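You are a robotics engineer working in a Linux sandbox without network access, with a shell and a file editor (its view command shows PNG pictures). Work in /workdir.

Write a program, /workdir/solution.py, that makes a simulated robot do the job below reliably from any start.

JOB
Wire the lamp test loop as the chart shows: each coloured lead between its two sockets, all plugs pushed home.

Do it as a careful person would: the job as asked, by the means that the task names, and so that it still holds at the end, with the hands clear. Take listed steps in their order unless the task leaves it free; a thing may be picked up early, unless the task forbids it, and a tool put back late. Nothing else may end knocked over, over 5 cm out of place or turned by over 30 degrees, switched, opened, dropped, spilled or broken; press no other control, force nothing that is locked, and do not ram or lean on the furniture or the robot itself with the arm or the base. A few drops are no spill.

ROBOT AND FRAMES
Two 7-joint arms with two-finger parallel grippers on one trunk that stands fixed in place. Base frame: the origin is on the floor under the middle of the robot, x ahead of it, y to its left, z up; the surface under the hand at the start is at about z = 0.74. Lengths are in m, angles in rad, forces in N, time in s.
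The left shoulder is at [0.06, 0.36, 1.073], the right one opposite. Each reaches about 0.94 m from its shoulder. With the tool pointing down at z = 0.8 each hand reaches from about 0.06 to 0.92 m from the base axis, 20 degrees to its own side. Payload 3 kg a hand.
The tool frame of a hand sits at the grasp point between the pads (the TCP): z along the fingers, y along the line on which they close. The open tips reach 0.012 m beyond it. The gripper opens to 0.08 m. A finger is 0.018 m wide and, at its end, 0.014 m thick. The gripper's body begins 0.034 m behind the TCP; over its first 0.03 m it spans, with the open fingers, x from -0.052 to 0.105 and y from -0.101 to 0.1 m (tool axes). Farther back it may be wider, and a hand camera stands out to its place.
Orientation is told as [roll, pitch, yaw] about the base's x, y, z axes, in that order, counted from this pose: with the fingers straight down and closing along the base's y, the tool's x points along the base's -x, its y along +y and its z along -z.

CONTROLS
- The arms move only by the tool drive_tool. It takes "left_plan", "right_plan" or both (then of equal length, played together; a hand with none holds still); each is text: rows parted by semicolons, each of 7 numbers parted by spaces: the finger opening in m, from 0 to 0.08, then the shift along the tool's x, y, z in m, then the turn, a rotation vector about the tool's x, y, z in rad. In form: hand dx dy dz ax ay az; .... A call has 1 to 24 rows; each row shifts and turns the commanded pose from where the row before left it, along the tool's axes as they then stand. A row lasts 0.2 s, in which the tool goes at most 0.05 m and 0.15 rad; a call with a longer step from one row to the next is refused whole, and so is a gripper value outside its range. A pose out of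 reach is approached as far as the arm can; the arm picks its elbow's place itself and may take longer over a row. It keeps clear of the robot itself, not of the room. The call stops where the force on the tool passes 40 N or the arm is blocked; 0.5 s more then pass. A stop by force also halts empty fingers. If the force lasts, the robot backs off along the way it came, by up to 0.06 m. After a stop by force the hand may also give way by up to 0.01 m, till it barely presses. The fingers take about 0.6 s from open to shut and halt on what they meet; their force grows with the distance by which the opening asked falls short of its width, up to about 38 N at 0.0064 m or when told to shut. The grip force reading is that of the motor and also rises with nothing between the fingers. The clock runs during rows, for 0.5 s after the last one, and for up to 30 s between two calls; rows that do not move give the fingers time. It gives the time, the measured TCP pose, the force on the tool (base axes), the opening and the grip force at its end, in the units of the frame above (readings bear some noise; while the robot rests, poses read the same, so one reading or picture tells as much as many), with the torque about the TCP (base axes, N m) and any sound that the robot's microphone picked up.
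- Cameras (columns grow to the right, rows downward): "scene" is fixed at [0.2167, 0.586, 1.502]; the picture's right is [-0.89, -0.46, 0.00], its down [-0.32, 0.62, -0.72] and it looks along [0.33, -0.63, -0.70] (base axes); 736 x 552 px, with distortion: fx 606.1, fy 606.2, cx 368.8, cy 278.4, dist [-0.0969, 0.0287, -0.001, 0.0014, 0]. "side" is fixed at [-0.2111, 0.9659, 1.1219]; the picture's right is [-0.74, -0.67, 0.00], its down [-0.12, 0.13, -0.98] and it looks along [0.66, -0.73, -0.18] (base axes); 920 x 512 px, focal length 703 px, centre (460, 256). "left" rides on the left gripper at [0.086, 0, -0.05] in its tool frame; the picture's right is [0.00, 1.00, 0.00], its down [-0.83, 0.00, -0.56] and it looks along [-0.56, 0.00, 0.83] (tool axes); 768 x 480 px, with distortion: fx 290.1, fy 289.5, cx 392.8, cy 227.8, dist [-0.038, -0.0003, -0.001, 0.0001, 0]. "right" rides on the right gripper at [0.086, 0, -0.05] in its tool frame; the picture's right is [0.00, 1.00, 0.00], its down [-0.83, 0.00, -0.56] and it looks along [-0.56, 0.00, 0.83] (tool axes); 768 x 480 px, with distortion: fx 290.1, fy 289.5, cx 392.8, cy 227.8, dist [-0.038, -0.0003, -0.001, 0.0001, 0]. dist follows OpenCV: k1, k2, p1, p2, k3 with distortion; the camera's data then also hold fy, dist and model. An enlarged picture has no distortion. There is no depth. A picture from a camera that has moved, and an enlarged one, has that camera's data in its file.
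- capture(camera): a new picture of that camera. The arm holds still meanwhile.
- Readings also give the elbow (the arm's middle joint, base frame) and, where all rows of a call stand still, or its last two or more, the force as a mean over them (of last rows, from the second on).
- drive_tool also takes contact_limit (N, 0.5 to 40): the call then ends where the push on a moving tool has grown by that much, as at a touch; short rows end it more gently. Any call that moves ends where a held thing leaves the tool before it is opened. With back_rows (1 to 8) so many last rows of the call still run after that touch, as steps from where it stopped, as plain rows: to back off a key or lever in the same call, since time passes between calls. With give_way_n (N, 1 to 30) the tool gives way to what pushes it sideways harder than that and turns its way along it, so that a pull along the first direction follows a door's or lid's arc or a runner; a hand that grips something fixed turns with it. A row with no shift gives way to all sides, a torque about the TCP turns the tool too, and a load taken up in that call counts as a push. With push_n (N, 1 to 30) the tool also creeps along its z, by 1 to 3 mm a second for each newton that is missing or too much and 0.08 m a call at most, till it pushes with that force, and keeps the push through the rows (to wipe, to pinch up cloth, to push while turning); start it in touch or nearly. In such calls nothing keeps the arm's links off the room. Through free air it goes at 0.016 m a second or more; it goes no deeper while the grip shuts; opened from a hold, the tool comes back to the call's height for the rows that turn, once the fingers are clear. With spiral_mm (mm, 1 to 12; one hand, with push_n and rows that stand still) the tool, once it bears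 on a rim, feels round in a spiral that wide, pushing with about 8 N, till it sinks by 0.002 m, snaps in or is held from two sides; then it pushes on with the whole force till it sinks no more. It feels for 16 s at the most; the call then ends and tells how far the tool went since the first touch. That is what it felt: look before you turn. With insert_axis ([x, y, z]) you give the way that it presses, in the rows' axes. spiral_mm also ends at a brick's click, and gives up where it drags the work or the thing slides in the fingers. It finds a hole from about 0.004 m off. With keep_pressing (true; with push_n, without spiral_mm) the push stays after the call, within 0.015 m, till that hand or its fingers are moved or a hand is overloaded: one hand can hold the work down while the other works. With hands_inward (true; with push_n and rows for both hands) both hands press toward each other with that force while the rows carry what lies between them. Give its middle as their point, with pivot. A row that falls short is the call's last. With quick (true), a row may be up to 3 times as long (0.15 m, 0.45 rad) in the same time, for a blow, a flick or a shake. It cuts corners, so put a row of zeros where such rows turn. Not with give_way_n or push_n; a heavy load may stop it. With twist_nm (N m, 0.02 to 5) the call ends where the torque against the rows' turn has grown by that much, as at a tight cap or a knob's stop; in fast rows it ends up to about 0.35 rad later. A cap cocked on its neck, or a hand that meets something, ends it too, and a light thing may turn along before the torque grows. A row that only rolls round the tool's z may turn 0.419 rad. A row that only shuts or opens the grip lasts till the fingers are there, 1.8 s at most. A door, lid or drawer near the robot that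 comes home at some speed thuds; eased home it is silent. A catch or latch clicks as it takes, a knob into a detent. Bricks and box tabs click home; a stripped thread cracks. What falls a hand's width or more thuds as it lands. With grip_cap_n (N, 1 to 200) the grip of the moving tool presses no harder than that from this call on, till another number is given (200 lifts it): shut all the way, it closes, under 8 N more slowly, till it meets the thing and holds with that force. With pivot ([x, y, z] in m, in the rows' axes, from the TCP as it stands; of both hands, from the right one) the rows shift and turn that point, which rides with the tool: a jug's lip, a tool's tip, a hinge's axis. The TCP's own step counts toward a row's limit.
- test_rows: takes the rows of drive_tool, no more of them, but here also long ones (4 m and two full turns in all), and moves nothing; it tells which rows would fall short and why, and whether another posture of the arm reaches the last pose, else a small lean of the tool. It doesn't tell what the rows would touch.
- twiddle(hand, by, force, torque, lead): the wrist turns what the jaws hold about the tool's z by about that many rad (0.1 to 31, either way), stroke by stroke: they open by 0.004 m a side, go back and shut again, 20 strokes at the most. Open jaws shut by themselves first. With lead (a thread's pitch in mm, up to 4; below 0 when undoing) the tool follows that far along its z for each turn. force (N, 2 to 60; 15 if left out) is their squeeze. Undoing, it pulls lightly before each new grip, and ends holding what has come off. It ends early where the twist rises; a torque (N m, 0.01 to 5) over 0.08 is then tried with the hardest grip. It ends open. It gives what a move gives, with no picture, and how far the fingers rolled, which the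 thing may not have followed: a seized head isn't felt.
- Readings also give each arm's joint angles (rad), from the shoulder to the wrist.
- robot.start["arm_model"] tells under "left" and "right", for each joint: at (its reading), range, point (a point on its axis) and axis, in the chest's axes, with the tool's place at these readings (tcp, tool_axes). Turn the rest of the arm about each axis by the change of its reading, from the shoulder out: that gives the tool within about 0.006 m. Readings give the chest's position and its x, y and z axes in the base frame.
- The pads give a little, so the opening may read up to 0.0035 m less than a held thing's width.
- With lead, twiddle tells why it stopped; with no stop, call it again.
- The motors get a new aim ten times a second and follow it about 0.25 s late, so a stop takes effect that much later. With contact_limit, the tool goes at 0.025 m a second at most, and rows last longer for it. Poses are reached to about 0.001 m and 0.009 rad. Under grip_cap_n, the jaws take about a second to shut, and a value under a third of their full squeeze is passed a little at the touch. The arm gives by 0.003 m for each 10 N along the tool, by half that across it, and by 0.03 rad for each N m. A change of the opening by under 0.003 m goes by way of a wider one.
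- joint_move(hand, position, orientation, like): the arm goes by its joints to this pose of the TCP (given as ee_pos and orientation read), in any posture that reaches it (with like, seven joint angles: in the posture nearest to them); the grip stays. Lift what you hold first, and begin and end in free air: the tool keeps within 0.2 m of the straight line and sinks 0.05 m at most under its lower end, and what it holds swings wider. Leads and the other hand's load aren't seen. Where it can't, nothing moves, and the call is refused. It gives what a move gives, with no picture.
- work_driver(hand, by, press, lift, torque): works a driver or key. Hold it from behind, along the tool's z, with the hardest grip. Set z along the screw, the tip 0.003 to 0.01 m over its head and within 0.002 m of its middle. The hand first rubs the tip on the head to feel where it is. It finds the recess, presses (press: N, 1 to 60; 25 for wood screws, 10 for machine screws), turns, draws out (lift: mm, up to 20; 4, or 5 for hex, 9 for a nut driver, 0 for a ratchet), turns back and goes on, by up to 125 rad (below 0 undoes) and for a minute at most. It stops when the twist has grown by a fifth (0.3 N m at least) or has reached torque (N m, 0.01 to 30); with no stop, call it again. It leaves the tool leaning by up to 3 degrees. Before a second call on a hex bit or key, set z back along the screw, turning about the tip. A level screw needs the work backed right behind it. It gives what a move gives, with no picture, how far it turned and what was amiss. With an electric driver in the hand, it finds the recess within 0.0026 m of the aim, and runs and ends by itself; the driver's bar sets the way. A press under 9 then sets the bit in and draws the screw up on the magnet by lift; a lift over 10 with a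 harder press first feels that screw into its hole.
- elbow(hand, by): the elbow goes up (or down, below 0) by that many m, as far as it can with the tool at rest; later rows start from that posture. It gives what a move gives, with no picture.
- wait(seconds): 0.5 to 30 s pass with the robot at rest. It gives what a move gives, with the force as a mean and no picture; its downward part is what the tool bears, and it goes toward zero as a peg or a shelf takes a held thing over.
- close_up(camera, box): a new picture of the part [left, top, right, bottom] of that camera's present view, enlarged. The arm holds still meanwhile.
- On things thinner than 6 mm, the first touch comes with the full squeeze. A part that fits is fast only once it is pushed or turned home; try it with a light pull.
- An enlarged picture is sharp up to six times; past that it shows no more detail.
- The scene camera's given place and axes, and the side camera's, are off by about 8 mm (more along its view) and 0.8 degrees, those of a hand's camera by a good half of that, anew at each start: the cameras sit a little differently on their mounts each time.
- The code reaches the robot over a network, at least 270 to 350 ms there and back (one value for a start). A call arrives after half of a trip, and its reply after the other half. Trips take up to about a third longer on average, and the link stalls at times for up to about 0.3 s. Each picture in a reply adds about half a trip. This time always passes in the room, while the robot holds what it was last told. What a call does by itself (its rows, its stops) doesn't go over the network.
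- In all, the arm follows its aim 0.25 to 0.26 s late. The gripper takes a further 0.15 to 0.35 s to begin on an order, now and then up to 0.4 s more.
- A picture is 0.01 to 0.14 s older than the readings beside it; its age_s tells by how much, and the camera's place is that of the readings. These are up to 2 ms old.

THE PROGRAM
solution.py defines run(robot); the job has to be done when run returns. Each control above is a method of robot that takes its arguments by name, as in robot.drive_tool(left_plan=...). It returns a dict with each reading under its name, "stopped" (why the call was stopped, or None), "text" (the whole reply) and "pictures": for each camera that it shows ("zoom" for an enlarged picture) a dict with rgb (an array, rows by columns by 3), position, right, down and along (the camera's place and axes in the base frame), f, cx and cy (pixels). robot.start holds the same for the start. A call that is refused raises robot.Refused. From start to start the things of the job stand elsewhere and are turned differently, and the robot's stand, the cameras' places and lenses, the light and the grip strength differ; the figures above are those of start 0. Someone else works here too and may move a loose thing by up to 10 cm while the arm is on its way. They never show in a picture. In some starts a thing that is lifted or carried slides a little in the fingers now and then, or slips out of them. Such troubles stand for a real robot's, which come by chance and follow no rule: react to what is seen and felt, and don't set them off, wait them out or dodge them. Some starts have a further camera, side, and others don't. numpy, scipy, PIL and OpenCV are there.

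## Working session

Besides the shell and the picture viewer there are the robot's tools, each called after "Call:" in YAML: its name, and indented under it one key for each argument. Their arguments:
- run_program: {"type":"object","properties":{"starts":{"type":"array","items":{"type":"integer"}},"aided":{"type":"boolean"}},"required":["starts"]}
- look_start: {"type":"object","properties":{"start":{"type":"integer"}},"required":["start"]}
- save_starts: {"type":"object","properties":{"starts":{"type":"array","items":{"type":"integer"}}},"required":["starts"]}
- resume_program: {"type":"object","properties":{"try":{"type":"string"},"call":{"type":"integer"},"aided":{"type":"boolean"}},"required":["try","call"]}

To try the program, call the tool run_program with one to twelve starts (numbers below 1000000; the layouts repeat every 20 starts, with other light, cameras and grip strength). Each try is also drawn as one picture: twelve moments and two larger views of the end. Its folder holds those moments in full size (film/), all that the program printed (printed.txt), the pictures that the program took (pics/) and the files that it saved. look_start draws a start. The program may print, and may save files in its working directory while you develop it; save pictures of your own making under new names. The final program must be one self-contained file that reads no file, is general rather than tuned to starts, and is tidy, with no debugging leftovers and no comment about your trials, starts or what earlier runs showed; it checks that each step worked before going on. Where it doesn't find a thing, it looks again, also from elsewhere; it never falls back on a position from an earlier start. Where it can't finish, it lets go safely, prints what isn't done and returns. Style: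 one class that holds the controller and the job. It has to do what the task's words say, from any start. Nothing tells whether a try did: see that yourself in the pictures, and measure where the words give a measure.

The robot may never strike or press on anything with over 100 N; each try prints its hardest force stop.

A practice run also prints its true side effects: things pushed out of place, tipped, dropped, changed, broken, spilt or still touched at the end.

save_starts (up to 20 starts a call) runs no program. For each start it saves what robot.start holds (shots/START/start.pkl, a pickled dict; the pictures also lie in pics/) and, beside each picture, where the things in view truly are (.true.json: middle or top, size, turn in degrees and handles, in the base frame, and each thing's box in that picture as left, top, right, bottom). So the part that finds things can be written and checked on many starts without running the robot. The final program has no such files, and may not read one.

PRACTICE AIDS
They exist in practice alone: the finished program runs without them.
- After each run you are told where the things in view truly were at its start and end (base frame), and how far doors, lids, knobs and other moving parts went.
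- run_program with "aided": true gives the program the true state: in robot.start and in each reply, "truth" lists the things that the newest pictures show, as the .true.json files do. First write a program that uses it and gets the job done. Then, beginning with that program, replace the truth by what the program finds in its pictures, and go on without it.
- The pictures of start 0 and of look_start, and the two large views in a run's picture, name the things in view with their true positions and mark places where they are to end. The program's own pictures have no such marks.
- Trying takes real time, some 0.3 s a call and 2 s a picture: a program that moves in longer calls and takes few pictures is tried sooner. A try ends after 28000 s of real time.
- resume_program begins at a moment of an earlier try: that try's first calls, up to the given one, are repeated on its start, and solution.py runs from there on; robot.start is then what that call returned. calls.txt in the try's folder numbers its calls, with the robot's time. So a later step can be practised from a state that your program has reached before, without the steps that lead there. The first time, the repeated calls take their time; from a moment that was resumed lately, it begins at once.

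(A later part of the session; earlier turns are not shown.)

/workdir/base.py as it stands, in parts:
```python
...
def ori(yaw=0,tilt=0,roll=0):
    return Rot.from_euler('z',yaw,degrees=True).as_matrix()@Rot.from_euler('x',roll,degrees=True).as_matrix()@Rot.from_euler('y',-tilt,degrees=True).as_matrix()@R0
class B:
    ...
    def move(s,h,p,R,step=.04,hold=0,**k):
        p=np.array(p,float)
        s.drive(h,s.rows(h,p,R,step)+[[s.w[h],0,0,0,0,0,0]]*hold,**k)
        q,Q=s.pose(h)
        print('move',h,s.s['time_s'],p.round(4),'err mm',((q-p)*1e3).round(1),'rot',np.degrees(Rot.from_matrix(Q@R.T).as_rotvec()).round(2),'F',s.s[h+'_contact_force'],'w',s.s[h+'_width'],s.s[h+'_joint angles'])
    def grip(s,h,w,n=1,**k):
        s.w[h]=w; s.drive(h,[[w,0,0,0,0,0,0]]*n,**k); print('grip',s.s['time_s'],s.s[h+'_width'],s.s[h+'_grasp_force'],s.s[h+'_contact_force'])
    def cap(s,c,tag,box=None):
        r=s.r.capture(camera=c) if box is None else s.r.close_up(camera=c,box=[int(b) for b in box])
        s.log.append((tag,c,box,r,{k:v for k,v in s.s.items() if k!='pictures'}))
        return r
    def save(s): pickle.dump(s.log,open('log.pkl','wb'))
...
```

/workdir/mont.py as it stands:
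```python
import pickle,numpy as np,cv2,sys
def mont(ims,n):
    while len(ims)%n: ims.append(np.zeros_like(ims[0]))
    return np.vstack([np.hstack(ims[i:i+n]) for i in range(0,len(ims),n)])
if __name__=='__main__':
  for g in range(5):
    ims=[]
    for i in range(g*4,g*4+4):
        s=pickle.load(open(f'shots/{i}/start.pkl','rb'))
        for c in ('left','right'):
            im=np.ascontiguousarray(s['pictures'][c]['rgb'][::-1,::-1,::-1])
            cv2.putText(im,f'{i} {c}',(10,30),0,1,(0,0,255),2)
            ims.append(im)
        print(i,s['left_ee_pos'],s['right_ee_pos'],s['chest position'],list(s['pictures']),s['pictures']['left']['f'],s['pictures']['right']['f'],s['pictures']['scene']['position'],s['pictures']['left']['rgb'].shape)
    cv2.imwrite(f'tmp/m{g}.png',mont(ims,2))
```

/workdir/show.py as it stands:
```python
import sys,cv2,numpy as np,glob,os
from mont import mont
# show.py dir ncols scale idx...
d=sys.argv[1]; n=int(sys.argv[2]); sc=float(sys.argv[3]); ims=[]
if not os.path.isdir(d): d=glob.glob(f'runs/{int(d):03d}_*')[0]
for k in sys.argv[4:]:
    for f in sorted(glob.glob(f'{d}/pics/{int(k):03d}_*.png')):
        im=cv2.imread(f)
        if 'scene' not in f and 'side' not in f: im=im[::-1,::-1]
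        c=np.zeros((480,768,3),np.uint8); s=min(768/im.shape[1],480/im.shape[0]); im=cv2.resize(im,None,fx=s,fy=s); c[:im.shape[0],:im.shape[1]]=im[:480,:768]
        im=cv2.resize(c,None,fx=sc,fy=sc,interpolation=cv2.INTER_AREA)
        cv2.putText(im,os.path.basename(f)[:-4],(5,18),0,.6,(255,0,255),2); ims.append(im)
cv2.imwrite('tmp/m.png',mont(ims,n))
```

```bash
cd /workdir; d=$(ls -d runs/* | tail -1); grep -v -E '^(left_|chest|right_(width|grasp|joint|elbow))' $d/printed.txt | cut -c1-900; ls $d/pics | grep png | tr '\n' ' '
```

```text
move left 2.1 [0.38 0.42 1.  ] err mm [-0.6  0.  -0.2] rot [-0.17 -0.11 -0.  ] F [0.1, -0.5, -0.4] w 0.0798 [-0.059, -0.627, -0.138, 2.855, -0.098, 0.911, -0.11]
TEST 1.2474489212036133 {'stopped': None, 'text': 'left hand would fall short: row 1, 2, 3, 4 (row 1: the arm would meet the other arm; short by 0.074 m and 0.105 rad; another posture of the arm reaches the last pose)', 'left hand would fall short': 'row 1, 2, 3, 4 (row 1: the arm would meet the other arm; short by 0.074 m and 0.105 rad; another posture of the arm reaches the last pose)', 'pictures': {}}
TEST 1.088911533355713 {'stopped': None, 'text': 'right hand would fall short: row 3 (row 3: the arm is stretched; short by 0.142 m and 0.471 rad; no clear posture reaches the last pose from here)', 'right hand would fall short': 'row 3 (row 3: the arm is stretched; short by 0.142 m and 0.471 rad; no clear posture reaches the last pose from here)', 'pictures': {}}
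TEST 0.34122371673583984 {'stopped': None, 'text': 'every row is in reach', 'every row is in reach': '', 'pictures': {}}
move right 5.7 [ 0.4  -0.02  0.95] err mm [ 0.1 -0.8 -0.1] rot [0.1  0.04 0.17] F [-0.9, -0.6, -0.7] w 0.08 [-0.093, -0.134, 0.895, 2.609, -0.75, 0.361, 1.487]
move right 8.2 [ 0.514 -0.01   1.   ] err mm [-0.7 -0.1 -0.3] rot [-0.07 -0.19 -0.2 ] F [0.1, -0.8, -0.4] w 0.08 [-0.234, 0.072, 0.953, 2.342, -1.574, 0.574, 2.039]
move right 10.7 [0.534 0.04  0.87 ] err mm [-1.9  1.9 -0.3] rot [-0.    0.19  0.23] F [-0.6, 0.2, -0.2] w 0.08 [-0.112, 0.651, 0.885, 2.059, -1.367, 0.728, 1.696]
move right 13.3 [ 0.534 -0.13   0.87 ] err mm [ 1.4 -0.3  0.3] rot [ 0.26 -0.1  -0.17] F [0.1, 0.4, -0.6] w 0.08 [-0.48, 0.386, 0.853, 2.382, -1.457, 0.401, 1.634]
move right 16.3 [ 0.494 -0.06   0.88 ] err mm [-0.6 -0.2  1.7] rot [-0.22  0.19  0.02] F [0.6, 0.1, -0.4] w 0.08 [-0.665, 0.569, 1.115, 2.407, -1.166, 0.349, 0.52]
move right 20.8 [ 0.494 -0.13   0.88 ] err mm [-0.1 -0.9 -0.1] rot [ 0.16 -0.01 -0.04] F [0.1, -0.8, -0.2] w 0.08 [-0.084, 0.208, 0.618, 2.412, -0.812, 0.661, 2.072]
move right 24.1 [ 0.544 -0.084  0.86 ] err mm [ 0.5 -0.4 -1.3] rot [-0.17  0.09 -0.08] F [-1.1, 0.9, 0.5] w 0.08 [-0.302, 0.613, 0.833, 2.026, -0.438, 0.925, 0.785]
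move right 26.5 [0.544 0.064 0.86 ] err mm [-0.3  1.   0.2] rot [-0.17 -0.03 -0.08] F [0.1, -0.3, 1.2] w 0.08 [0.045, 0.819, 0.777, 1.67, -0.471, 1.058, 0.969]
move right 29.2 [ 0.584 -0.084  0.83 ] err mm [ 0.1  0.1 -1.3] rot [ 0.11 -0.23 -0.08] F [-0.2, 0.3, -0.1] w 0.08 [0.0, 0.529, 0.435, 2.152, -1.143, 0.365, 1.407]
move right 31.0 [ 0.5  -0.16  0.8 ] err mm [ 1.  -1.1  0.9] rot [ 0.   -0.11  0.  ] F [-0.3, 0.1, 0.3] w 0.08 [-0.339, 0.475, 0.668, 2.396, -0.7, 0.457, 0.92]
grip 33.0 0.0203 0.1 [0.4, 0.0, 1.8]
move right 34.2 [ 0.49  -0.1    0.762] err mm [-0.7  0.1 -0.7] rot [-0.29  0.23 -0.11] F [0.7, -0.4, 0.4] w 0.0203 [-0.138, 0.621, 0.581, 2.286, -0.824, 0.456, 1.126]
STOP stopped in row 12 (right hand): the force on the tool changed by as much as was asked; the commanded pose now lies on the row's line, as far along as the tool got
move right 37.4 [ 0.49  -0.1    0.745] err mm [-0.2  0.5  7.5] rot [0.29 0.17 0.52] F [0.0, -0.1, 0.2] w 0.0203 [-0.129, 0.644, 0.564, 2.278, -0.841, 0.435, 1.122]
time_s: 37.4
right_ee_pos: [0.4898, -0.0995, 0.7525]
right_orientation: [0.005, 0.003, 0.009]
right_contact_force: [0.0, -0.1, 0.2]
right_ft_torque: [-0.01, 0.02, 0.0]
right joints allow a turn about the tool's z of: [2.269, -4.887]
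stopped in row 12 (right hand): the force on the tool changed by as much as was asked; the commanded pose now lies on the row's line, as far along as the tool got
time_s: 39.2
right_ee_pos: [0.4898, -0.0995, 0.7525]
right_orientation: [0.005, 0.003, 0.011]
right_contact_force: [0.2, 1.0, 0.7]
right_mean force: [0.34, -0.05, 0.32]
right_ft_torque: [0.0, -0.02, 0.03]
move right 40.3 [ 0.49  -0.1    0.765] err mm [-0.2 -0.4  0.1] rot [-0.11 -0.    0.11] F [0.1, -0.8, 0.8] w 0.0203 [-0.143, 0.607, 0.586, 2.295, -0.813, 0.452, 1.115]
STOP stopped in row 13 (right hand): the arm was blocked; the commanded pose is now the measured one
move right 44.9 [ 0.49  -0.1    0.765] err mm [-2.1  5.9  2.5] rot [-1.2   0.18 -6.77] F [0.3, -0.1, -0.2] w 0.0203 [-0.487, 0.794, 0.77, 2.34, -1.117, 0.22, -0.26]
STOP stopped in row 17 (right hand): the force on the tool changed by as much as was asked; the commanded pose now lies on the row's line, as far along as the tool got
move right 49.0 [ 0.49  -0.1    0.745] err mm [-1.4  4.3  9.7] rot [-0.69 -0.15 -2.17] F [-0.4, -1.0, 0.9] w 0.0203 [-0.496, 0.846, 0.764, 2.318, -1.129, 0.232, -0.36]
time_s: 49.0
right_ee_pos: [0.4886, -0.0957, 0.7547]
right_orientation: [-0.003, -0.337, 1.534]
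right_contact_force: [-0.4, -1.0, 0.9]
right_ft_torque: [0.01, 0.07, 0.01]
right joints allow a turn about the tool's z of: [4.189, -3.316]
the right forearm leant on something, up to 38 N
hardest press of base, trunk or arm so far: 53 N
stops so far: 1
stopped in row 17 (right hand): the force on the tool changed by as much as was asked; the commanded pose now lies on the row's line, as far along as the tool got
STOP stopped in row 2 (right hand): the arm was blocked (forearm on something outside); the commanded pose is now the measured one
move right 50.9 [ 0.49 -0.1   0.8 ] err mm [ -2.7   6.2 -43.5] rot [-0.52 -0.1  -1.63] F [-0.3, 0.0, 0.1] w 0.0203 [-0.463, 0.819, 0.742, 2.328, -1.059, 0.204, -0.41]
move right 54.3 [ 0.55  -0.085  0.78 ] err mm [ 1.   0.  -0.3] rot [ 0.23  0.17 -0.11] F [-0.5, 0.8, -0.1] w 0.0203 [-0.005, 0.63, 0.476, 2.119, -0.567, 0.52, 0.897]
STOP stopped in row 12 (right hand): the force on the tool changed by as much as was asked; the commanded pose now lies on the row's line, as far along as the tool got
move right 57.5 [ 0.625 -0.085  0.78 ] err mm [-41.8   1.2  -0.1] rot [-0.29 -0.29  0.11] F [-2.1, -0.1, 0.9] w 0.0203 [0.007, 0.682, 0.461, 2.011, -0.559, 0.572, 0.857]
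time_s: 57.5
right_ee_pos: [0.5832, -0.0838, 0.7799]
right_orientation: [-0.005, -0.005, 0.002]
right_contact_force: [-2.1, -0.1, 0.9]
right_ft_torque: [-0.06, -0.13, 0.02]
right joints allow a turn about the tool's z of: [2.269, -4.887]
hardest press of base, trunk or arm so far: 53 N
stops so far: 2
stopped in row 12 (right hand): the force on the tool changed by as much as was asked; the commanded pose now lies on the row's line, as far along as the tool got
move right 58.7 [ 0.57  -0.085  0.78 ] err mm [-0.5 -0.6  0.8] rot [ 0.55 -0.01 -0.14] F [1.4, 0.0, 0.0] w 0.0203 [0.246, 0.585, 0.18, 2.161, -0.89, 0.243, 1.239]
STOP stopped in row 14 (right hand): the force on the tool changed by as much as was asked; the commanded pose now lies on the row's line, as far along as the tool got
move right 62.3 [ 0.63  -0.085  0.78 ] err mm [-24.7  -1.2   1.2] rot [-0.   -0.3  -0.11] F [0.3, -0.7, 2.2] w 0.0203 [0.209, 0.641, 0.206, 2.058, -0.836, 0.293, 1.15]
time_s: 62.3
right_ee_pos: [0.6053, -0.0862, 0.7812]
right_orientation: [0.0, -0.267, -0.002]
right_contact_force: [0.3, -0.7, 2.2]
right_ft_torque: [0.07, -0.1, 0.0]
right joints allow a turn about the tool's z of: [2.269, -5.061]
hardest press of base, trunk or arm so far: 53 N
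stops so far: 2
stopped in row 14 (right hand): the force on the tool changed by as much as was asked; the commanded pose now lies on the row's line, as far along as the tool got
move right 64.2 [ 0.55  -0.085  0.85 ] err mm [ 1.9  1.3 -1.8] rot [-0.11  0.16 -0.03] F [-0.1, 0.1, -0.2] w 0.0203 [0.164, 0.391, 0.307, 2.272, -0.735, 0.34, 1.114]
000_left.png 000_right.png 000_scene.png 000_side.png 007_right.png 009_right.png 011_right.png 014_right.png 017_right.png 019_right.png 022_right.png 024_right.png 027_right.png 046_zoom.png 
```

View /workdir/runs/003_start0/film.png

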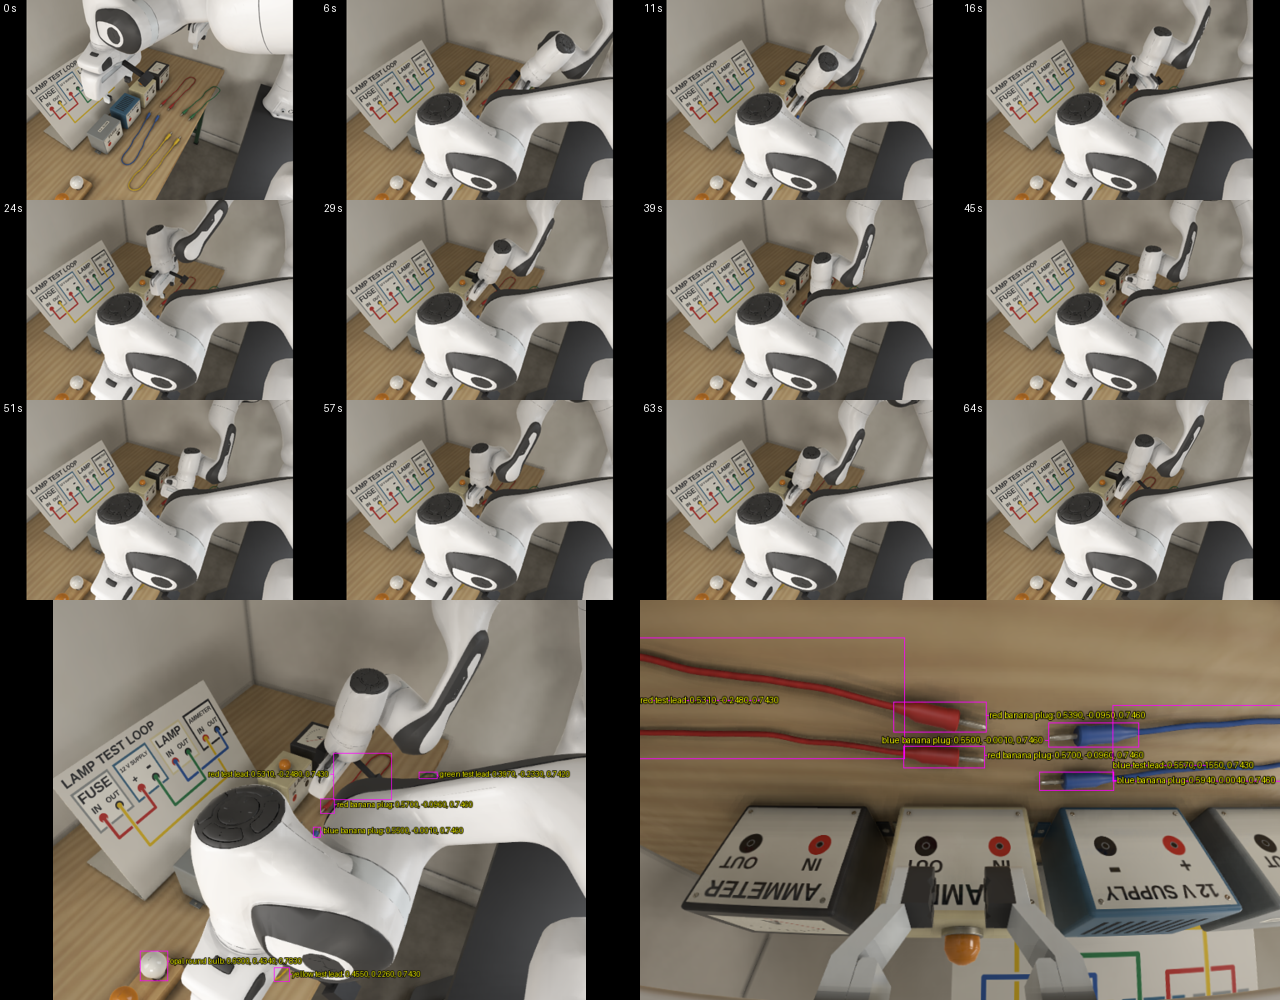

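```bash
cd /workdir && ls runs/003_start0/film; python3 show.py 3 2 .8 7 9 17 46
```

```text
00_0s.png
01_6s.png
02_11s.png
03_16s.png
04_24s.png
05_29s.png
06_39s.png
07_45s.png
08_51s.png
09_57s.png
10_63s.png
11_64s.png
```

View /workdir/tmp/m.png

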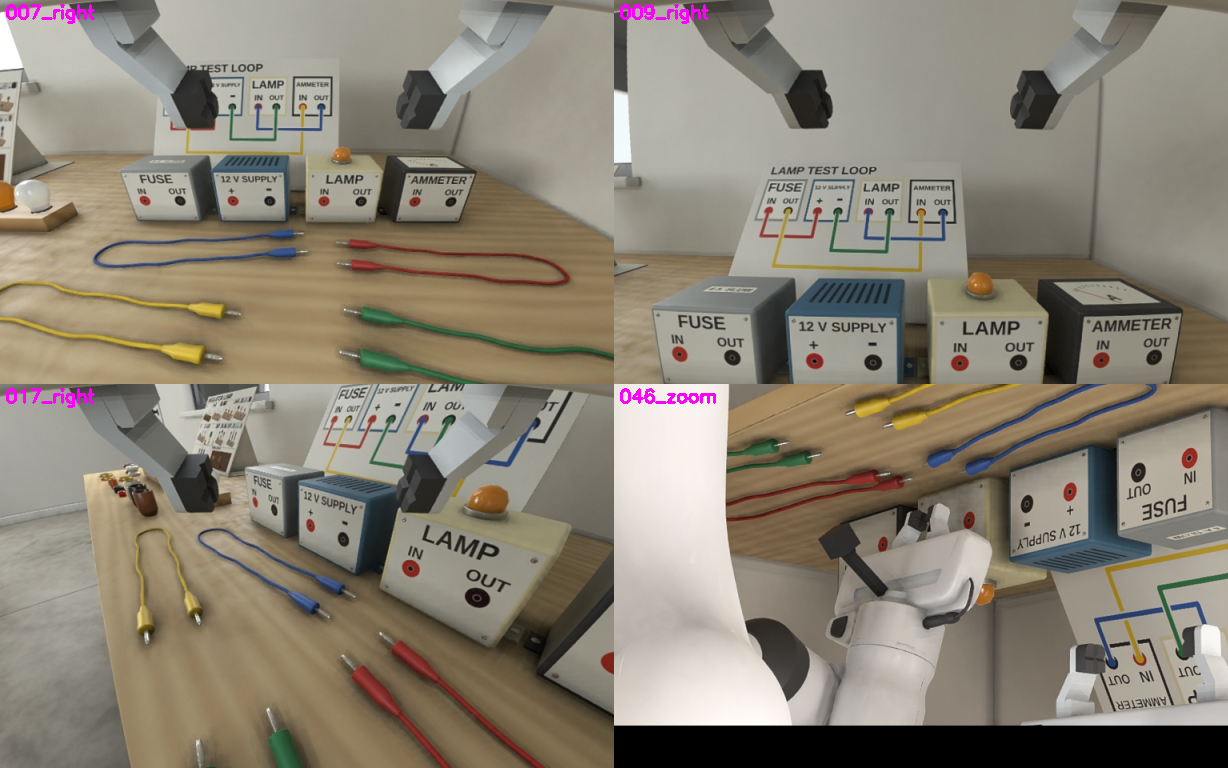

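```bash
cd /workdir && cat > vis.py <<'E'
from base import *
from scipy.optimize import least_squares
DISC=.0085
class View:
    def __init__(s,pic,mount=np.zeros(6)):
        s.pic=pic; s.rgb=pic['rgb']
        u,_,vt=np.linalg.svd(np.array([pic['right'],pic['down'],pic['along']]).T); C=u@vt
        s.pos=np.array(pic['position'])+C@mount[:3]; s.C=C@Rot.from_rotvec(mount[3:6]).as_matrix()
        s.f=np.array([pic['f'],pic.get('fy',pic['f'])]); s.c=np.array([pic['cx'],pic['cy']]); s.k=np.array(pic.get('dist',np.zeros(5)),float)
        if len(mount)>6: s.f=s.f*(1+mount[6]); s.c=s.c+mount[7:9]*s.f; s.k=s.k+[mount[9],0,0,0,0]
    def project(s,P):
        q=(np.asarray(P)-s.pos)@s.C; z=np.maximum(q[...,2],1e-4); x=q[...,0]/z; y=q[...,1]/z
        k=s.k; r2=np.minimum(x*x+y*y,6); g=1+k[0]*r2+k[1]*r2*r2
        return np.stack([x*g+2*k[2]*x*y+k[3]*(r2+2*x*x),y*g+k[2]*(r2+2*y*y)+2*k[3]*x*y],-1)*s.f+s.c
    def rays(s,uv):
        uv=np.asarray(uv,float); K=np.array([[s.f[0],0,s.c[0]],[0,s.f[1],s.c[1]],[0,0,1]])
        n=cv2.undistortPoints(uv.reshape(-1,1,2),K,s.k).reshape(uv.shape)
        return np.concatenate([n,np.ones(n.shape[:-1]+(1,))],-1)@s.C.T
    def hit(s,uv,ax,val):
        d=s.rays(uv); return s.pos+d*((val-s.pos[ax])/d[...,ax])[...,None]
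    def sample(s,P,img=None):
        uv=s.project(P).astype(np.float32)
        return cv2.remap(s.rgb.astype(np.float32) if img is None else img,uv[...,0],uv[...,1],cv2.INTER_LINEAR,borderMode=cv2.BORDER_CONSTANT,borderValue=0)
def disc(v,P,reach=.012):
    s=.0005; n=int((DISC+reach+.003)/s); a=np.arange(-n,n+1)*s
    G=P+a[None,:,None]*np.array([0,1.,0])+a[:,None,None]*np.array([0,0,1.])
    g=v.sample(G)[...,1]
    m=int(DISC*1.25/s); rr=np.hypot(*np.mgrid[-m:m+1,-m:m+1])*s
    sc=cv2.matchTemplate(g,(rr>DISC).astype(np.float32),cv2.TM_CCOEFF_NORMED); _,best,_,(j,i)=cv2.minMaxLoc(sc)
    if best<.7: return None
    c=G[i+m,j+m]
    t=np.linspace(0,2*np.pi,48,endpoint=False); D=np.stack([0*t,np.cos(t),np.sin(t)],1); r=DISC*np.linspace(.65,1.3,40)
    for _ in range(2):
        pr=v.sample(c+D[:,None]*r[None,:,None])[...,1]
        lo,hi=np.median(pr[:,0]),np.median(pr[:,-1])
        e=r[0]+(r[-1]-r[0])*np.clip(((hi-pr)/(hi-lo)-.5)*2+.5,0,1).mean(1)
        A=np.c_[D[:,1:],np.ones(48)]; x=np.linalg.lstsq(A,e,rcond=None)[0]; res=e-A@x
        c=c+[0,x[0],x[1]]
    if np.abs(res).max()>.0008: return None
    return v.project(c),x[2],res.std()
def fk(M,q):
    R=np.eye(3);t=np.zeros(3);pts=[];axs=[]
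    for a,p,d in zip(np.array(M['axis']),np.array(M['point']),np.array(q)-M['at']):
        pts.append(R@p+t);axs.append(R@a); Q=Rot.from_rotvec(a*d).as_matrix(); t=R@(p-Q@p)+t; R=R@Q
    return np.array(pts)+[0,0,1.073],np.array(axs),R@M['tcp']+t+[0,0,1.073],R@np.array(M['tool_axes']).T
E
cat > t2.py <<'E'
from vis import *
L=pickle.load(open('runs/003_start0/log.pkl','rb'))
pics=[list(l[3]['pictures'].values())[0] for l in L if l[0] in('v','chart')]
S=np.array([[.634,-.0104-(k//2-1.5)*.1475-(k%2-.5)*.0596,.782] for k in range(8)])
for nm in (6,6,10):
    m=np.zeros(6) if 'm' not in dir() else m
    obs=[(i,k,*d) for i,p in enumerate(pics) for k in range(8) if (d:=disc(View(p,m),S[k])) is not None]
    def res(x):
        V=[View(p,x[:nm]) for p in pics]; Q=x[nm:].reshape(8,3)
        return np.concatenate([V[o[0]].project(Q[o[1]])-o[2] for o in obs])
    o=least_squares(res,np.r_[m,np.zeros(nm-6),S.ravel()]); m=o.x[:nm]; S=o.x[nm:].reshape(8,3)
    print(len(obs),m.round(4),o.fun.std(),np.abs(o.fun).max(),np.median([o[3] for o in obs]),np.sqrt(np.diag(np.linalg.inv(o.jac.T@o.jac)))[:nm+3].round(5)*o.fun.std())
    print(S.round(4).T,np.diff(S[:,1]).round(4))
for ob,r in zip(obs,o.fun.reshape(-1,2)): print(ob[0],ob[1],r.round(2),end='; ')
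v=View(pics[0],m)
print('wall',v.hit([[767-500/.8,479-180/.8],[767-600/.8,479-232/.8],[767-440/.8,479-150/.8]],2,.74))
v=View(pics[4],m)
print('edge',v.hit([[767-130/.8,479-366/.8],[767-95/.8,479-166/.8]],2,.74))
M=pickle.load(open('shots/0/start.pkl','rb'))['arm_model']['right']
for q in ([-0.487, 0.794, 0.77, 2.34, -1.117, 0.22, -0.26],[-0.665, 0.569, 1.115, 2.407, -1.166, 0.349, 0.52]): print(fk(M,q)[0][2:5].round(3),fk(M,q)[2])
E
python3 t2.py
```

```text
56 [ 0.0027 -0.0002  0.0001 -0.011   0.0074 -0.0049] 0.1337494871554918 0.3339920705709005 0.008978542260096097 [9.62996308e-05 5.88497743e-05 4.14623410e-05 2.46099056e-04
 1.72536838e-04 1.28399508e-04 2.38074087e-04 2.72848954e-04
 2.09986695e-04]
[[ 0.6346  0.6342  0.6345  0.6346  0.6347  0.6349  0.6351  0.6351]
 [ 0.2427  0.1822  0.0944  0.0344 -0.0537 -0.1138 -0.202  -0.262 ]
 [ 0.7821  0.7824  0.7822  0.7821  0.7821  0.782   0.7819  0.782 ]] [-0.0605 -0.0877 -0.0601 -0.088  -0.0601 -0.0882 -0.0601]
56 [ 0.0027 -0.0002  0.0001 -0.011   0.0074 -0.0049] 0.13350571410651432 0.3246951981905113 0.008946024269734818 [9.61241142e-05 5.87425142e-05 4.13867714e-05 2.45650514e-04
 1.72222371e-04 1.28165486e-04 2.37640171e-04 2.73686714e-04
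 2.09603971e-04]
[[ 0.6346  0.6342  0.6345  0.6346  0.6347  0.6349  0.6351  0.6351]
 [ 0.2427  0.1822  0.0944  0.0344 -0.0537 -0.1138 -0.202  -0.262 ]
 [ 0.7821  0.7824  0.7822  0.7822  0.7821  0.782   0.7819  0.782 ]] [-0.0605 -0.0878 -0.0601 -0.088  -0.0601 -0.0882 -0.0601]
56 [ 0.0024 -0.0007  0.0003 -0.0092  0.0068 -0.0049 -0.0005 -0.0019 -0.0025
 -0.    ] 0.10243694198673663 0.27775392980075253 0.00894608547099245 [9.11688784e-05 7.78520759e-05 1.13705006e-04 3.30871323e-04
 1.74142801e-04 9.83394643e-05 4.98867907e-04 2.99115871e-04
 4.06674660e-04 1.25997439e-04 1.87459604e-04 2.12044470e-04
 1.61850368e-04]
[[ 0.6342  0.6341  0.6345  0.6346  0.6347  0.6348  0.6349  0.6349]
 [ 0.2424  0.1822  0.0944  0.0343 -0.0537 -0.1138 -0.2019 -0.2619]
 [ 0.782   0.7821  0.7818  0.7818  0.7818  0.7817  0.7818  0.7818]] [-0.0602 -0.0877 -0.0601 -0.0881 -0.0601 -0.0881 -0.06  ]
0 0 [ 0.14 -0.01]; 0 1 [ 0.1 -0. ]; 0 2 [ 0.14 -0.12]; 0 3 [ 0.12 -0.14]; 0 4 [ 0.07 -0.09]; 0 5 [ 0.03 -0.09]; 0 6 [ 0.08 -0.09]; 0 7 [ 0.09 -0.1 ]; 1 0 [ 0.01 -0.03]; 1 1 [-0.04  0.01]; 1 2 [-0.03  0.01]; 1 3 [-0.06  0.01]; 1 4 [-0.09  0.  ]; 1 5 [-0.09  0.03]; 1 6 [-0.05  0.11]; 1 7 [-0.02  0.03]; 2 0 [0.18 0.19]; 2 1 [0.06 0.28]; 2 2 [0.05 0.19]; 2 3 [0.02 0.16]; 2 4 [-0.05  0.13]; 2 5 [-0.04  0.13]; 2 6 [-0.02  0.1 ]; 2 7 [-0.07  0.09]; 3 2 [-0.12  0.07]; 3 3 [-0.09  0.11]; 3 4 [-0.04  0.05]; 3 5 [-0.04  0.01]; 3 6 [0.07 0.04]; 3 7 [ 0.22 -0.  ]; 4 0 [-0.1  -0.17]; 4 1 [-0.02 -0.12]; 4 2 [-0.03 -0.05]; 4 3 [-0.07 -0.12]; 4 4 [0.02 0.01]; 4 5 [0.08 0.06]; 5 4 [0.1  0.04]; 5 5 [0.03 0.06]; 5 6 [-0.09  0.08]; 5 7 [-0.1   0.05]; 6 1 [-0.08 -0.16]; 6 2 [-0.04  0.02]; 6 4 [-0.1   0.03]; 6 5 [-0.11  0.07]; 6 7 [-0.24  0.05]; 7 0 [-0.2   0.03]; 7 2 [-0.09  0.07]; 7 3 [-0.06  0.1 ]; 7 5 [-0.01  0.01]; 7 6 [-0.03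  0.01]; 8 2 [ 0.14 -0.19]; 8 3 [ 0.15 -0.19]; 8 4 [ 0.07 -0.19]; 8 5 [ 0.1  -0.22]; 8 6 [ 0.04 -0.18]; 8 7 [ 0.09 -0.17]; wall [[ 0.84023153 -0.52288144  0.74      ]
 [ 0.60711594 -0.52750972  0.74      ]
 [ 1.13107417 -0.52057721  0.74      ]]
edge [[ 0.38111864 -0.02888142  0.74      ]
 [ 0.3822556   0.31914493  0.74      ]]
[[ 0.259 -0.465  1.295]
 [ 0.323 -0.434  1.252]
 [ 0.449 -0.238  0.936]] [ 0.48827701 -0.09449804  0.76760002]
[[ 0.194 -0.465  1.339]
 [ 0.264 -0.426  1.32 ]
 [ 0.436 -0.197  1.051]] [ 0.49338276 -0.06012793  0.88169695]
```

```bash
cd /workdir && sed -i 's/^DISC=.0085/DISC=.009/' vis.py && cat > t3.py <<'E'
from vis import *
import json,glob
off=np.array([-(k//2-1.5)*.148-(k%2-.5)*.06 for k in range(8)])
out={}
for i in range(20):
    s=pickle.load(open(f'shots/{i}/start.pkl','rb'))
    V=[View(s['pictures'][c]) for c in('left','right')]
    X,Y=np.meshgrid(np.arange(.5,.9,.002),np.arange(-.2,.2,.002)); est=[]
    for v in V:
        sc=0
        for k in range(8):
            P=np.stack([X,Y+off[k],0*X+.782],-1); c=v.sample(P); 
            w=np.minimum(v.sample(P+[0,.016,0]).min(-1),v.sample(P-[0,.016,0]).min(-1))
            sc=sc+np.clip(w-c[...,1],0,60)*((c[...,0]>1.4*c[...,1])==(k%2==0))
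        j=np.argmax(sc); est.append([X.flat[j],Y.flat[j],sc.max()])
    x,y,_=max(est,key=lambda e:e[2]); out[i]=(x,y)
    T={}
    for f in glob.glob(f'shots/{i}/pics/*.true.json'):
        for t in json.load(open(f))['things']: T[(t['name'],tuple(t['centre']))]=t
    bh=[k[1] for k in T if k[0]=='brown bulb holder']
    print(i,round(x,3),round(y,3),np.round(np.array(bh[0][:2])-[x,y],3) if bh else '',' '.join(f'{k[0][0]}({(x-k[1][0])*1e3:.0f},{(k[1][1]-y)*1e3:.0f})' for k in sorted(T) if 'plug' in k[0]),[(T[k]['centre'][0]-x,T[k]['size']) for k in T if 'chart' in k[0]])
pickle.dump(out,open('tmp/faces.pkl','wb'))
M=pickle.load(open('shots/0/start.pkl','rb'))['arm_model']['right']
import re
rows=[(eval(l[l.rindex('['):])) for l in open('runs/003_start0/printed.txt') if l.startswith('move right')]
q=np.array(M['at'])
for q1 in rows[:12]:
    _,_,p1,R1=fk(M,q1); n=30
    for i in range(n+3):
        pts,ax,p,R=fk(M,q); J=np.vstack([np.cross(ax,p-pts).T,ax.T])
        e=np.r_[p1-p,Rot.from_matrix(R1@R.T).as_rotvec()]/max(1,n-i)
        q=q+np.linalg.pinv(J)@e
    print(q.round(2),np.round(q1,2),(fk(M,q)[0][3]-fk(M,q1)[0][3]).round(3)); q=np.array(q1)
E
python3 t3.py
```

```text
0 0.636 -0.012 [-0.146  0.457] b(86,11) b(42,16) g(225,-66) g(182,-76) r(110,-79) r(66,-84) y(222,87) y(179,81) []
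1 0.684 -0.006 [-0.144  0.451] b(70,128) b(27,115) g(188,29) g(144,36) r(79,-48) r(35,-52) y(193,129) y(150,129) []
2 0.738 -0.014 [-0.148  0.459] b(73,82) b(29,78) g(179,-58) g(135,-63) r(86,-48) r(49,-23) y(224,178) y(187,199) []
3 0.638 -0.114 [-0.148  0.459] b(65,63) b(28,88) g(188,-106) g(149,-126) r(85,-81) r(42,-90) y(200,81) y(164,77) []
4 0.636 -0.014 [-0.146  0.459] b(94,47) b(54,73) g(222,33) g(178,31) r(96,-125) r(55,-111) y(232,110) y(172,108) [(np.float64(0.22099999999999986), [0.42, 0.193, 0.265])]
5 0.686 -0.018 [-0.146  0.463] b(68,39) b(30,17) g(208,36) g(169,14) r(88,-121) r(45,-127) y(221,174) y(178,184) []
6 0.588 -0.064 [-0.148  0.459] b(106,139) b(62,142) g(163,38) g(121,47) r(87,-53) r(42,-53) y(187,169) y(143,175) [(np.float64(0.2849999999999999), [0.42, 0.193, 0.265])]
7 0.686 -0.012 [-0.146  0.457] b(97,110) b(63,110) g(191,10) g(147,5) r(104,-89) r(62,-102) y(225,135) y(180,130) []
8 0.688 -0.012 [-0.148  0.457] b(69,124) b(27,113) g(188,29) g(149,49) r(101,-61) r(58,-42) y(185,178) y(142,185) []
9 0.742 -0.002 [-0.152  0.447] b(89,24) b(45,22) g(193,-141) g(152,-157) r(85,-55) r(41,-63) y(211,80) y(167,81) []
10 0.792 -0.072 [-0.152  0.467] b(71,179) b(27,172) g(182,29) g(138,22) r(79,-44) r(35,-50) y(228,141) y(185,150) []
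11 0.734 -0.066 [-0.144  0.461] b(125,106) b(82,100) g(89,-100) g(42,-103) r(106,-18) r(64,-43) y(211,172) y(167,173) []
12 0.732 -0.056 [-0.142  0.451] b(131,49) b(87,47) g(221,-17) g(177,-12) r(107,-126) r(64,-116) y(98,-28) y(56,-41) []
13 0.634 -0.016 [-0.144  0.461] b(74,125) b(30,123) g(81,47) g(45,21) r(110,-72) r(75,-98) y(214,65) y(171,76) [(np.float64(0.23499999999999988), [0.42, 0.193, 0.265])]
14 0.694 -0.056 [-0.154  0.451] b(118,63) b(77,60) g(190,-36) g(149,-53) r(87,-99) r(44,-108) y(207,62) y(177,68) []
15 0.682 -0.014 [-0.142  0.459] b(109,23) b(65,19) g(187,-13) g(143,-14) r(68,-64) r(25,-78) y(193,89) y(164,102) []
16 0.682 -0.06 [-0.142  0.455] b(66,36) b(22,50) g(196,-45) g(155,-62) r(58,-94) r(14,-93) y(204,72) y(163,47) [(np.float64(0.2759999999999998), [0.42, 0.193, 0.265])]
17 0.632 -0.064 [-0.142  0.459] b(118,21) b(79,1) g(179,-153) g(135,-156) r(83,-83) r(40,-87) y(224,70) y(180,63) []
18 0.59 -0.006 [-0.15   0.451] b(105,161) b(62,156) g(155,31) g(116,53) r(102,-54) r(65,-77) y(194,167) y(153,180) []
19 0.736 -0.018 [-0.146  0.463] b(85,185) b(44,168) g(221,-88) g(178,-95) r(113,-55) r(69,-58) y(218,81) y(176,71) []
[-0.1  -0.14  0.91  2.61 -0.75  0.36  1.48] [-0.09 -0.13  0.9   2.61 -0.75  0.36  1.49] [-0.001  0.001 -0.   ]
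[-0.24  0.07  0.96  2.34 -1.57  0.57  2.04] [-0.23  0.07  0.95  2.34 -1.57  0.57  2.04] [ 0. -0. -0.]
[-0.11  0.65  0.88  2.06 -1.36  0.72  1.7 ] [-0.11  0.65  0.88  2.06 -1.37  0.73  1.7 ] [-0.001  0.001  0.001]
[-0.49  0.39  0.86  2.38 -1.46  0.41  1.63] [-0.48  0.39  0.85  2.38 -1.46  0.4   1.63] [ 0.    -0.001 -0.   ]
[-0.67  0.58  1.12  2.41 -1.18  0.36  0.53] [-0.66  0.57  1.12  2.41 -1.17  0.35  0.52] [ 0.001 -0.002 -0.001]
[-0.36  0.28  0.9   2.4  -0.92  0.73  2.14] [-0.08  0.21  0.62  2.41 -0.81  0.66  2.07] [ 0.015 -0.024 -0.005]
[-0.32  0.63  0.86  2.02 -0.46  0.93  0.8 ] [-0.3   0.61  0.83  2.03 -0.44  0.92  0.78] [ 0.002 -0.004 -0.002]
[ 0.04  0.82  0.78  1.67 -0.47  1.06  0.97] [ 0.04  0.82  0.78  1.67 -0.47  1.06  0.97] [ 0. -0. -0.]
[ 0.02  0.52  0.41  2.15 -1.13  0.36  1.4 ] [ 0.    0.53  0.44  2.15 -1.14  0.36  1.41] [-0.001  0.003  0.001]
[-0.36  0.48  0.69  2.39 -0.72  0.46  0.93] [-0.34  0.48  0.67  2.4  -0.7   0.46  0.92] [ 0.001 -0.003 -0.001]
[-0.12  0.61  0.57  2.29 -0.81  0.45  1.12] [-0.14  0.62  0.58  2.29 -0.82  0.46  1.13] [-0.001  0.003  0.001]
[-0.13  0.64  0.57  2.28 -0.84  0.44  1.12] [-0.13  0.64  0.56  2.28 -0.84  0.44  1.12] [ 0. -0. -0.]
```

```bash
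cd /workdir && cat base.py > solution.py; cat >> solution.py <<'E'
def run(robot):
    b=B(robot); h='left'
    X=.635;Y=-.01
    b.move('right',[.56,-.06,.86],ori(60,10))
    b.grip(h,.02)
    b.move(h,[X-.12,.21,.85],ori(0,0))
    for y,z,tilt,d0 in [(.21,.765,0,.075),(.21,.782,0,.065),(.21,.795,0,.065),(.138,.782,0,.065),(.21,.79,10,.055),(.21,.79,15,.05),(.21,.79,20,.04),(.21,.77,22,.05),(.138,.77,22,.05)]:
        b.move(h,[X-d0-.005,y,z],ori(0,tilt))
        b.move(h,[X-.012,y,z],ori(0,tilt),step=.002,contact_limit=4)
        s=b.s; print('PROBE',y,z,tilt,'d',round(X-s['left_ee_pos'][0],4),s['left_ee_pos'],s['left_contact_force'],s['left_ft_torque'],[l for l in s['text'].split('\n') if 'lean' in l or 'hardest' in l])
        if (z,tilt) in((.782,0),(.79,15)) and y>.2: b.cap('right','v')
        b.move(h,[X-.085,y,z],ori(0,tilt))
    b.save()
E
```

```text
(no output)
```

Call:
run_program:
  starts: [0]

```text
start 0: the program ran to its end; ended at 69 s after 34 calls; force stops 0; side effects: none; picture: runs/004_start0/film.png
truly, at the start (base frame, m): red test lead middle [0.531, -0.246, 0.743]; red banana plug middle [0.526, -0.091, 0.746], turned 87.0 degrees; red banana plug middle [0.57, -0.096, 0.746], turned 66.0 degrees; yellow test lead middle [0.455, 0.226, 0.743]; yellow banana plug middle [0.414, 0.075, 0.746], turned 104.0 degrees; yellow banana plug middle [0.457, 0.069, 0.746], turned 83.0 degrees; blue test lead middle [0.557, 0.155, 0.743]; blue banana plug middle [0.55, -0.001, 0.746], turned 96.0 degrees; blue banana plug middle [0.594, 0.004, 0.746], turned 85.0 degrees; green test lead middle [0.397, -0.233, 0.742]; green banana plug middle [0.411, -0.078, 0.746], turned -5.0 degrees; green banana plug middle [0.454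, -0.088, 0.746], turned 2.0 degrees; opal round bulb middle [0.63, 0.434, 0.783], turned 90.0 degrees; brown bulb holder middle [0.49, 0.445, 0.765], turned 90.0 degrees; amber round bulb middle [0.63, 0.506, 0.783], turned 90.0 degrees
truly, at the end (base frame, m): red test lead middle [0.531, -0.246, 0.743]; red banana plug middle [0.526, -0.091, 0.746], turned 87.0 degrees; red banana plug middle [0.57, -0.096, 0.746], turned 66.0 degrees; yellow test lead middle [0.455, 0.226, 0.743]; yellow banana plug middle [0.414, 0.075, 0.746], turned 104.0 degrees; yellow banana plug middle [0.457, 0.069, 0.746], turned 83.0 degrees; blue test lead middle [0.557, 0.155, 0.743]; blue banana plug middle [0.55, -0.001, 0.746], turned 96.0 degrees; blue banana plug middle [0.594, 0.004, 0.746], turned 85.0 degrees; green test lead middle [0.397, -0.233, 0.742]; green banana plug middle [0.411, -0.078, 0.746], turned -5.0 degrees; green banana plug middle [0.454, -0.088, 0.746], turned 2.0 degrees; wiring chart middle [0.861, 0.111, 0.873], turned -93.0 degrees; opal round bulb middle [0.63, 0.434, 0.783], turned 90.0 degrees; brown bulb holder middle [0.49, 0.445, 0.765], turned 90.0 degrees; bulb rack middle [0.63, 0.506, 0.753], turned -90.0 degrees
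ool got
move left 48.7 [0.623 0.21  0.79 ] err mm [ 0.3  0.6 -0.6] rot [ 0.11 -0.18  0.14] F [-0.7, 0.7, -0.2] w 0.0201 [0.328, 0.552, -0.086, 2.234, -0.241, 0.106, 0.499]
PROBE 0.21 0.79 15 d 0.0117 [0.6233, 0.2106, 0.7894] [-0.7, 0.7, -0.2] [-0.01, 0.02, -0.01] []
move left 50.4 [0.55 0.21 0.79] err mm [ 0.1 -0.2  0.8] rot [-0.   -0.18 -0.29] F [0.0, 0.1, 0.3] w 0.0201 [0.473, 0.443, -0.197, 2.47, -0.272, -0.019, 0.574]
move left 51.3 [0.59 0.21 0.79] err mm [ 1.7 -0.9 -0.2] rot [0.11 0.58 0.27] F [-0.3, -0.1, 0.5] w 0.0201 [0.497, 0.522, -0.239, 2.365, -0.269, -0.058, 0.583]
move left 55.3 [0.623 0.21  0.79 ] err mm [-1.7  1.3 -1.2] rot [ 0.11 -0.28 -0.08] F [-0.3, -0.2, 0.1] w 0.0201 [0.442, 0.567, -0.204, 2.278, -0.269, -0.037, 0.555]
PROBE 0.21 0.79 20 d 0.0137 [0.6213, 0.2113, 0.7888] [-0.3, -0.2, 0.1] [0.02, 0.0, -0.03] []
move left 56.5 [0.55 0.21 0.79] err mm [2.  0.5 1. ] rot [-0.   -0.51 -0.11] F [0.4, -0.5, -0.6] w 0.0201 [0.637, 0.482, -0.349, 2.501, -0.25, -0.159, 0.604]
move left 57.6 [0.58 0.21 0.77] err mm [-1.2 -0.1 -1.3] rot [ 0.11  0.57 -0.07] F [0.4, -0.2, 0.6] w 0.0201 [0.585, 0.586, -0.312, 2.398, -0.246, -0.178, 0.602]
STOP stopped in row 16 (left hand): the force on the tool changed by as much as was asked; the commanded pose now lies on the row's line, as far along as the tool got
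move left 61.5 [0.623 0.21  0.77 ] err mm [-19.9   0.   -0.5] rot [ 0.11  0.4  -0.07] F [0.0, 0.1, 0.7] w 0.0201 [0.527, 0.609, -0.274, 2.325, -0.255, -0.138, 0.586]
PROBE 0.21 0.77 22 d 0.0319 [0.6031, 0.21, 0.7695] [0.0, 0.1, 0.7] [0.02, -0.06, -0.02] []
move left 62.8 [0.55 0.21 0.77] err mm [ 0.2 -1.3 -0.6] rot [-0.21 -0.29 -0.09] F [0.1, 0.7, -0.1] w 0.0201 [0.677, 0.567, -0.37, 2.491, -0.204, -0.255, 0.604]
move left 64.1 [0.58  0.138 0.77 ] err mm [-0.6  0.4  0.2] rot [-0.    0.11  0.06] F [0.3, -0.1, 0.5] w 0.0201 [0.778, 0.623, -0.353, 2.32, -0.127, -0.108, 0.654]
STOP stopped in row 14 (left hand): the force on the tool changed by as much as was asked; the commanded pose now lies on the row's line, as far along as the tool got
move left 67.6 [0.623 0.138 0.77 ] err mm [-19.3   1.7  -0.7] rot [-0.11 -0.12  0.07] F [-0.2, 0.3, -0.6] w 0.0201 [0.712, 0.651, -0.314, 2.248, -0.138, -0.079, 0.632]
PROBE 0.138 0.77 22 d 0.0313 [0.6037, 0.1397, 0.7693] [-0.2, 0.3, -0.6] [0.02, 0.0, 0.02] []
move left 69.0 [0.55  0.138 0.77 ] err mm [-0.4 -0.3 -2.4] rot [-0.21 -0.17  0.14] F [0.5, 0.2, -0.8] w 0.0201 [0.857, 0.606, -0.391, 2.407, -0.099, -0.168, 0.67]
```

```bash
cd /workdir; d=$(ls -d runs/* | tail -1); grep PROBE $d/printed.txt | cut -c1-900; ls $d/pics | grep png | tr '\n' ' '; python3 show.py $d 2 1 $(ls $d/pics | grep png | grep -v ^000 | cut -c1-3 | sed 's/^0*//')
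```

```text
PROBE 0.21 0.765 0 d 0.0521 [0.5829, 0.21, 0.7668] [-0.6, 0.6, 0.2] [0.0, -0.03, 0.04] []
PROBE 0.21 0.782 0 d 0.052 [0.583, 0.2101, 0.7818] [0.5, 0.1, 0.2] [0.0, -0.05, -0.01] []
PROBE 0.21 0.795 0 d 0.0183 [0.6167, 0.2103, 0.7954] [-0.1, 0.7, 0.0] [0.0, -0.05, 0.03] []
PROBE 0.138 0.782 0 d 0.0522 [0.5828, 0.1354, 0.7832] [-0.2, -0.2, -0.7] [0.0, -0.01, -0.01] []
PROBE 0.21 0.79 10 d 0.0111 [0.6239, 0.2087, 0.7883] [0.4, -1.4, 0.6] [0.02, 0.02, 0.02] []
PROBE 0.21 0.79 15 d 0.0117 [0.6233, 0.2106, 0.7894] [-0.7, 0.7, -0.2] [-0.01, 0.02, -0.01] []
PROBE 0.21 0.79 20 d 0.0137 [0.6213, 0.2113, 0.7888] [-0.3, -0.2, 0.1] [0.02, 0.0, -0.03] []
PROBE 0.21 0.77 22 d 0.0319 [0.6031, 0.21, 0.7695] [0.0, 0.1, 0.7] [0.02, -0.06, -0.02] []
PROBE 0.138 0.77 22 d 0.0313 [0.6037, 0.1397, 0.7693] [-0.2, 0.3, -0.6] [0.02, 0.0, 0.02] []
000_left.png 000_right.png 000_scene.png 000_side.png 012_right.png 031_right.png 
```

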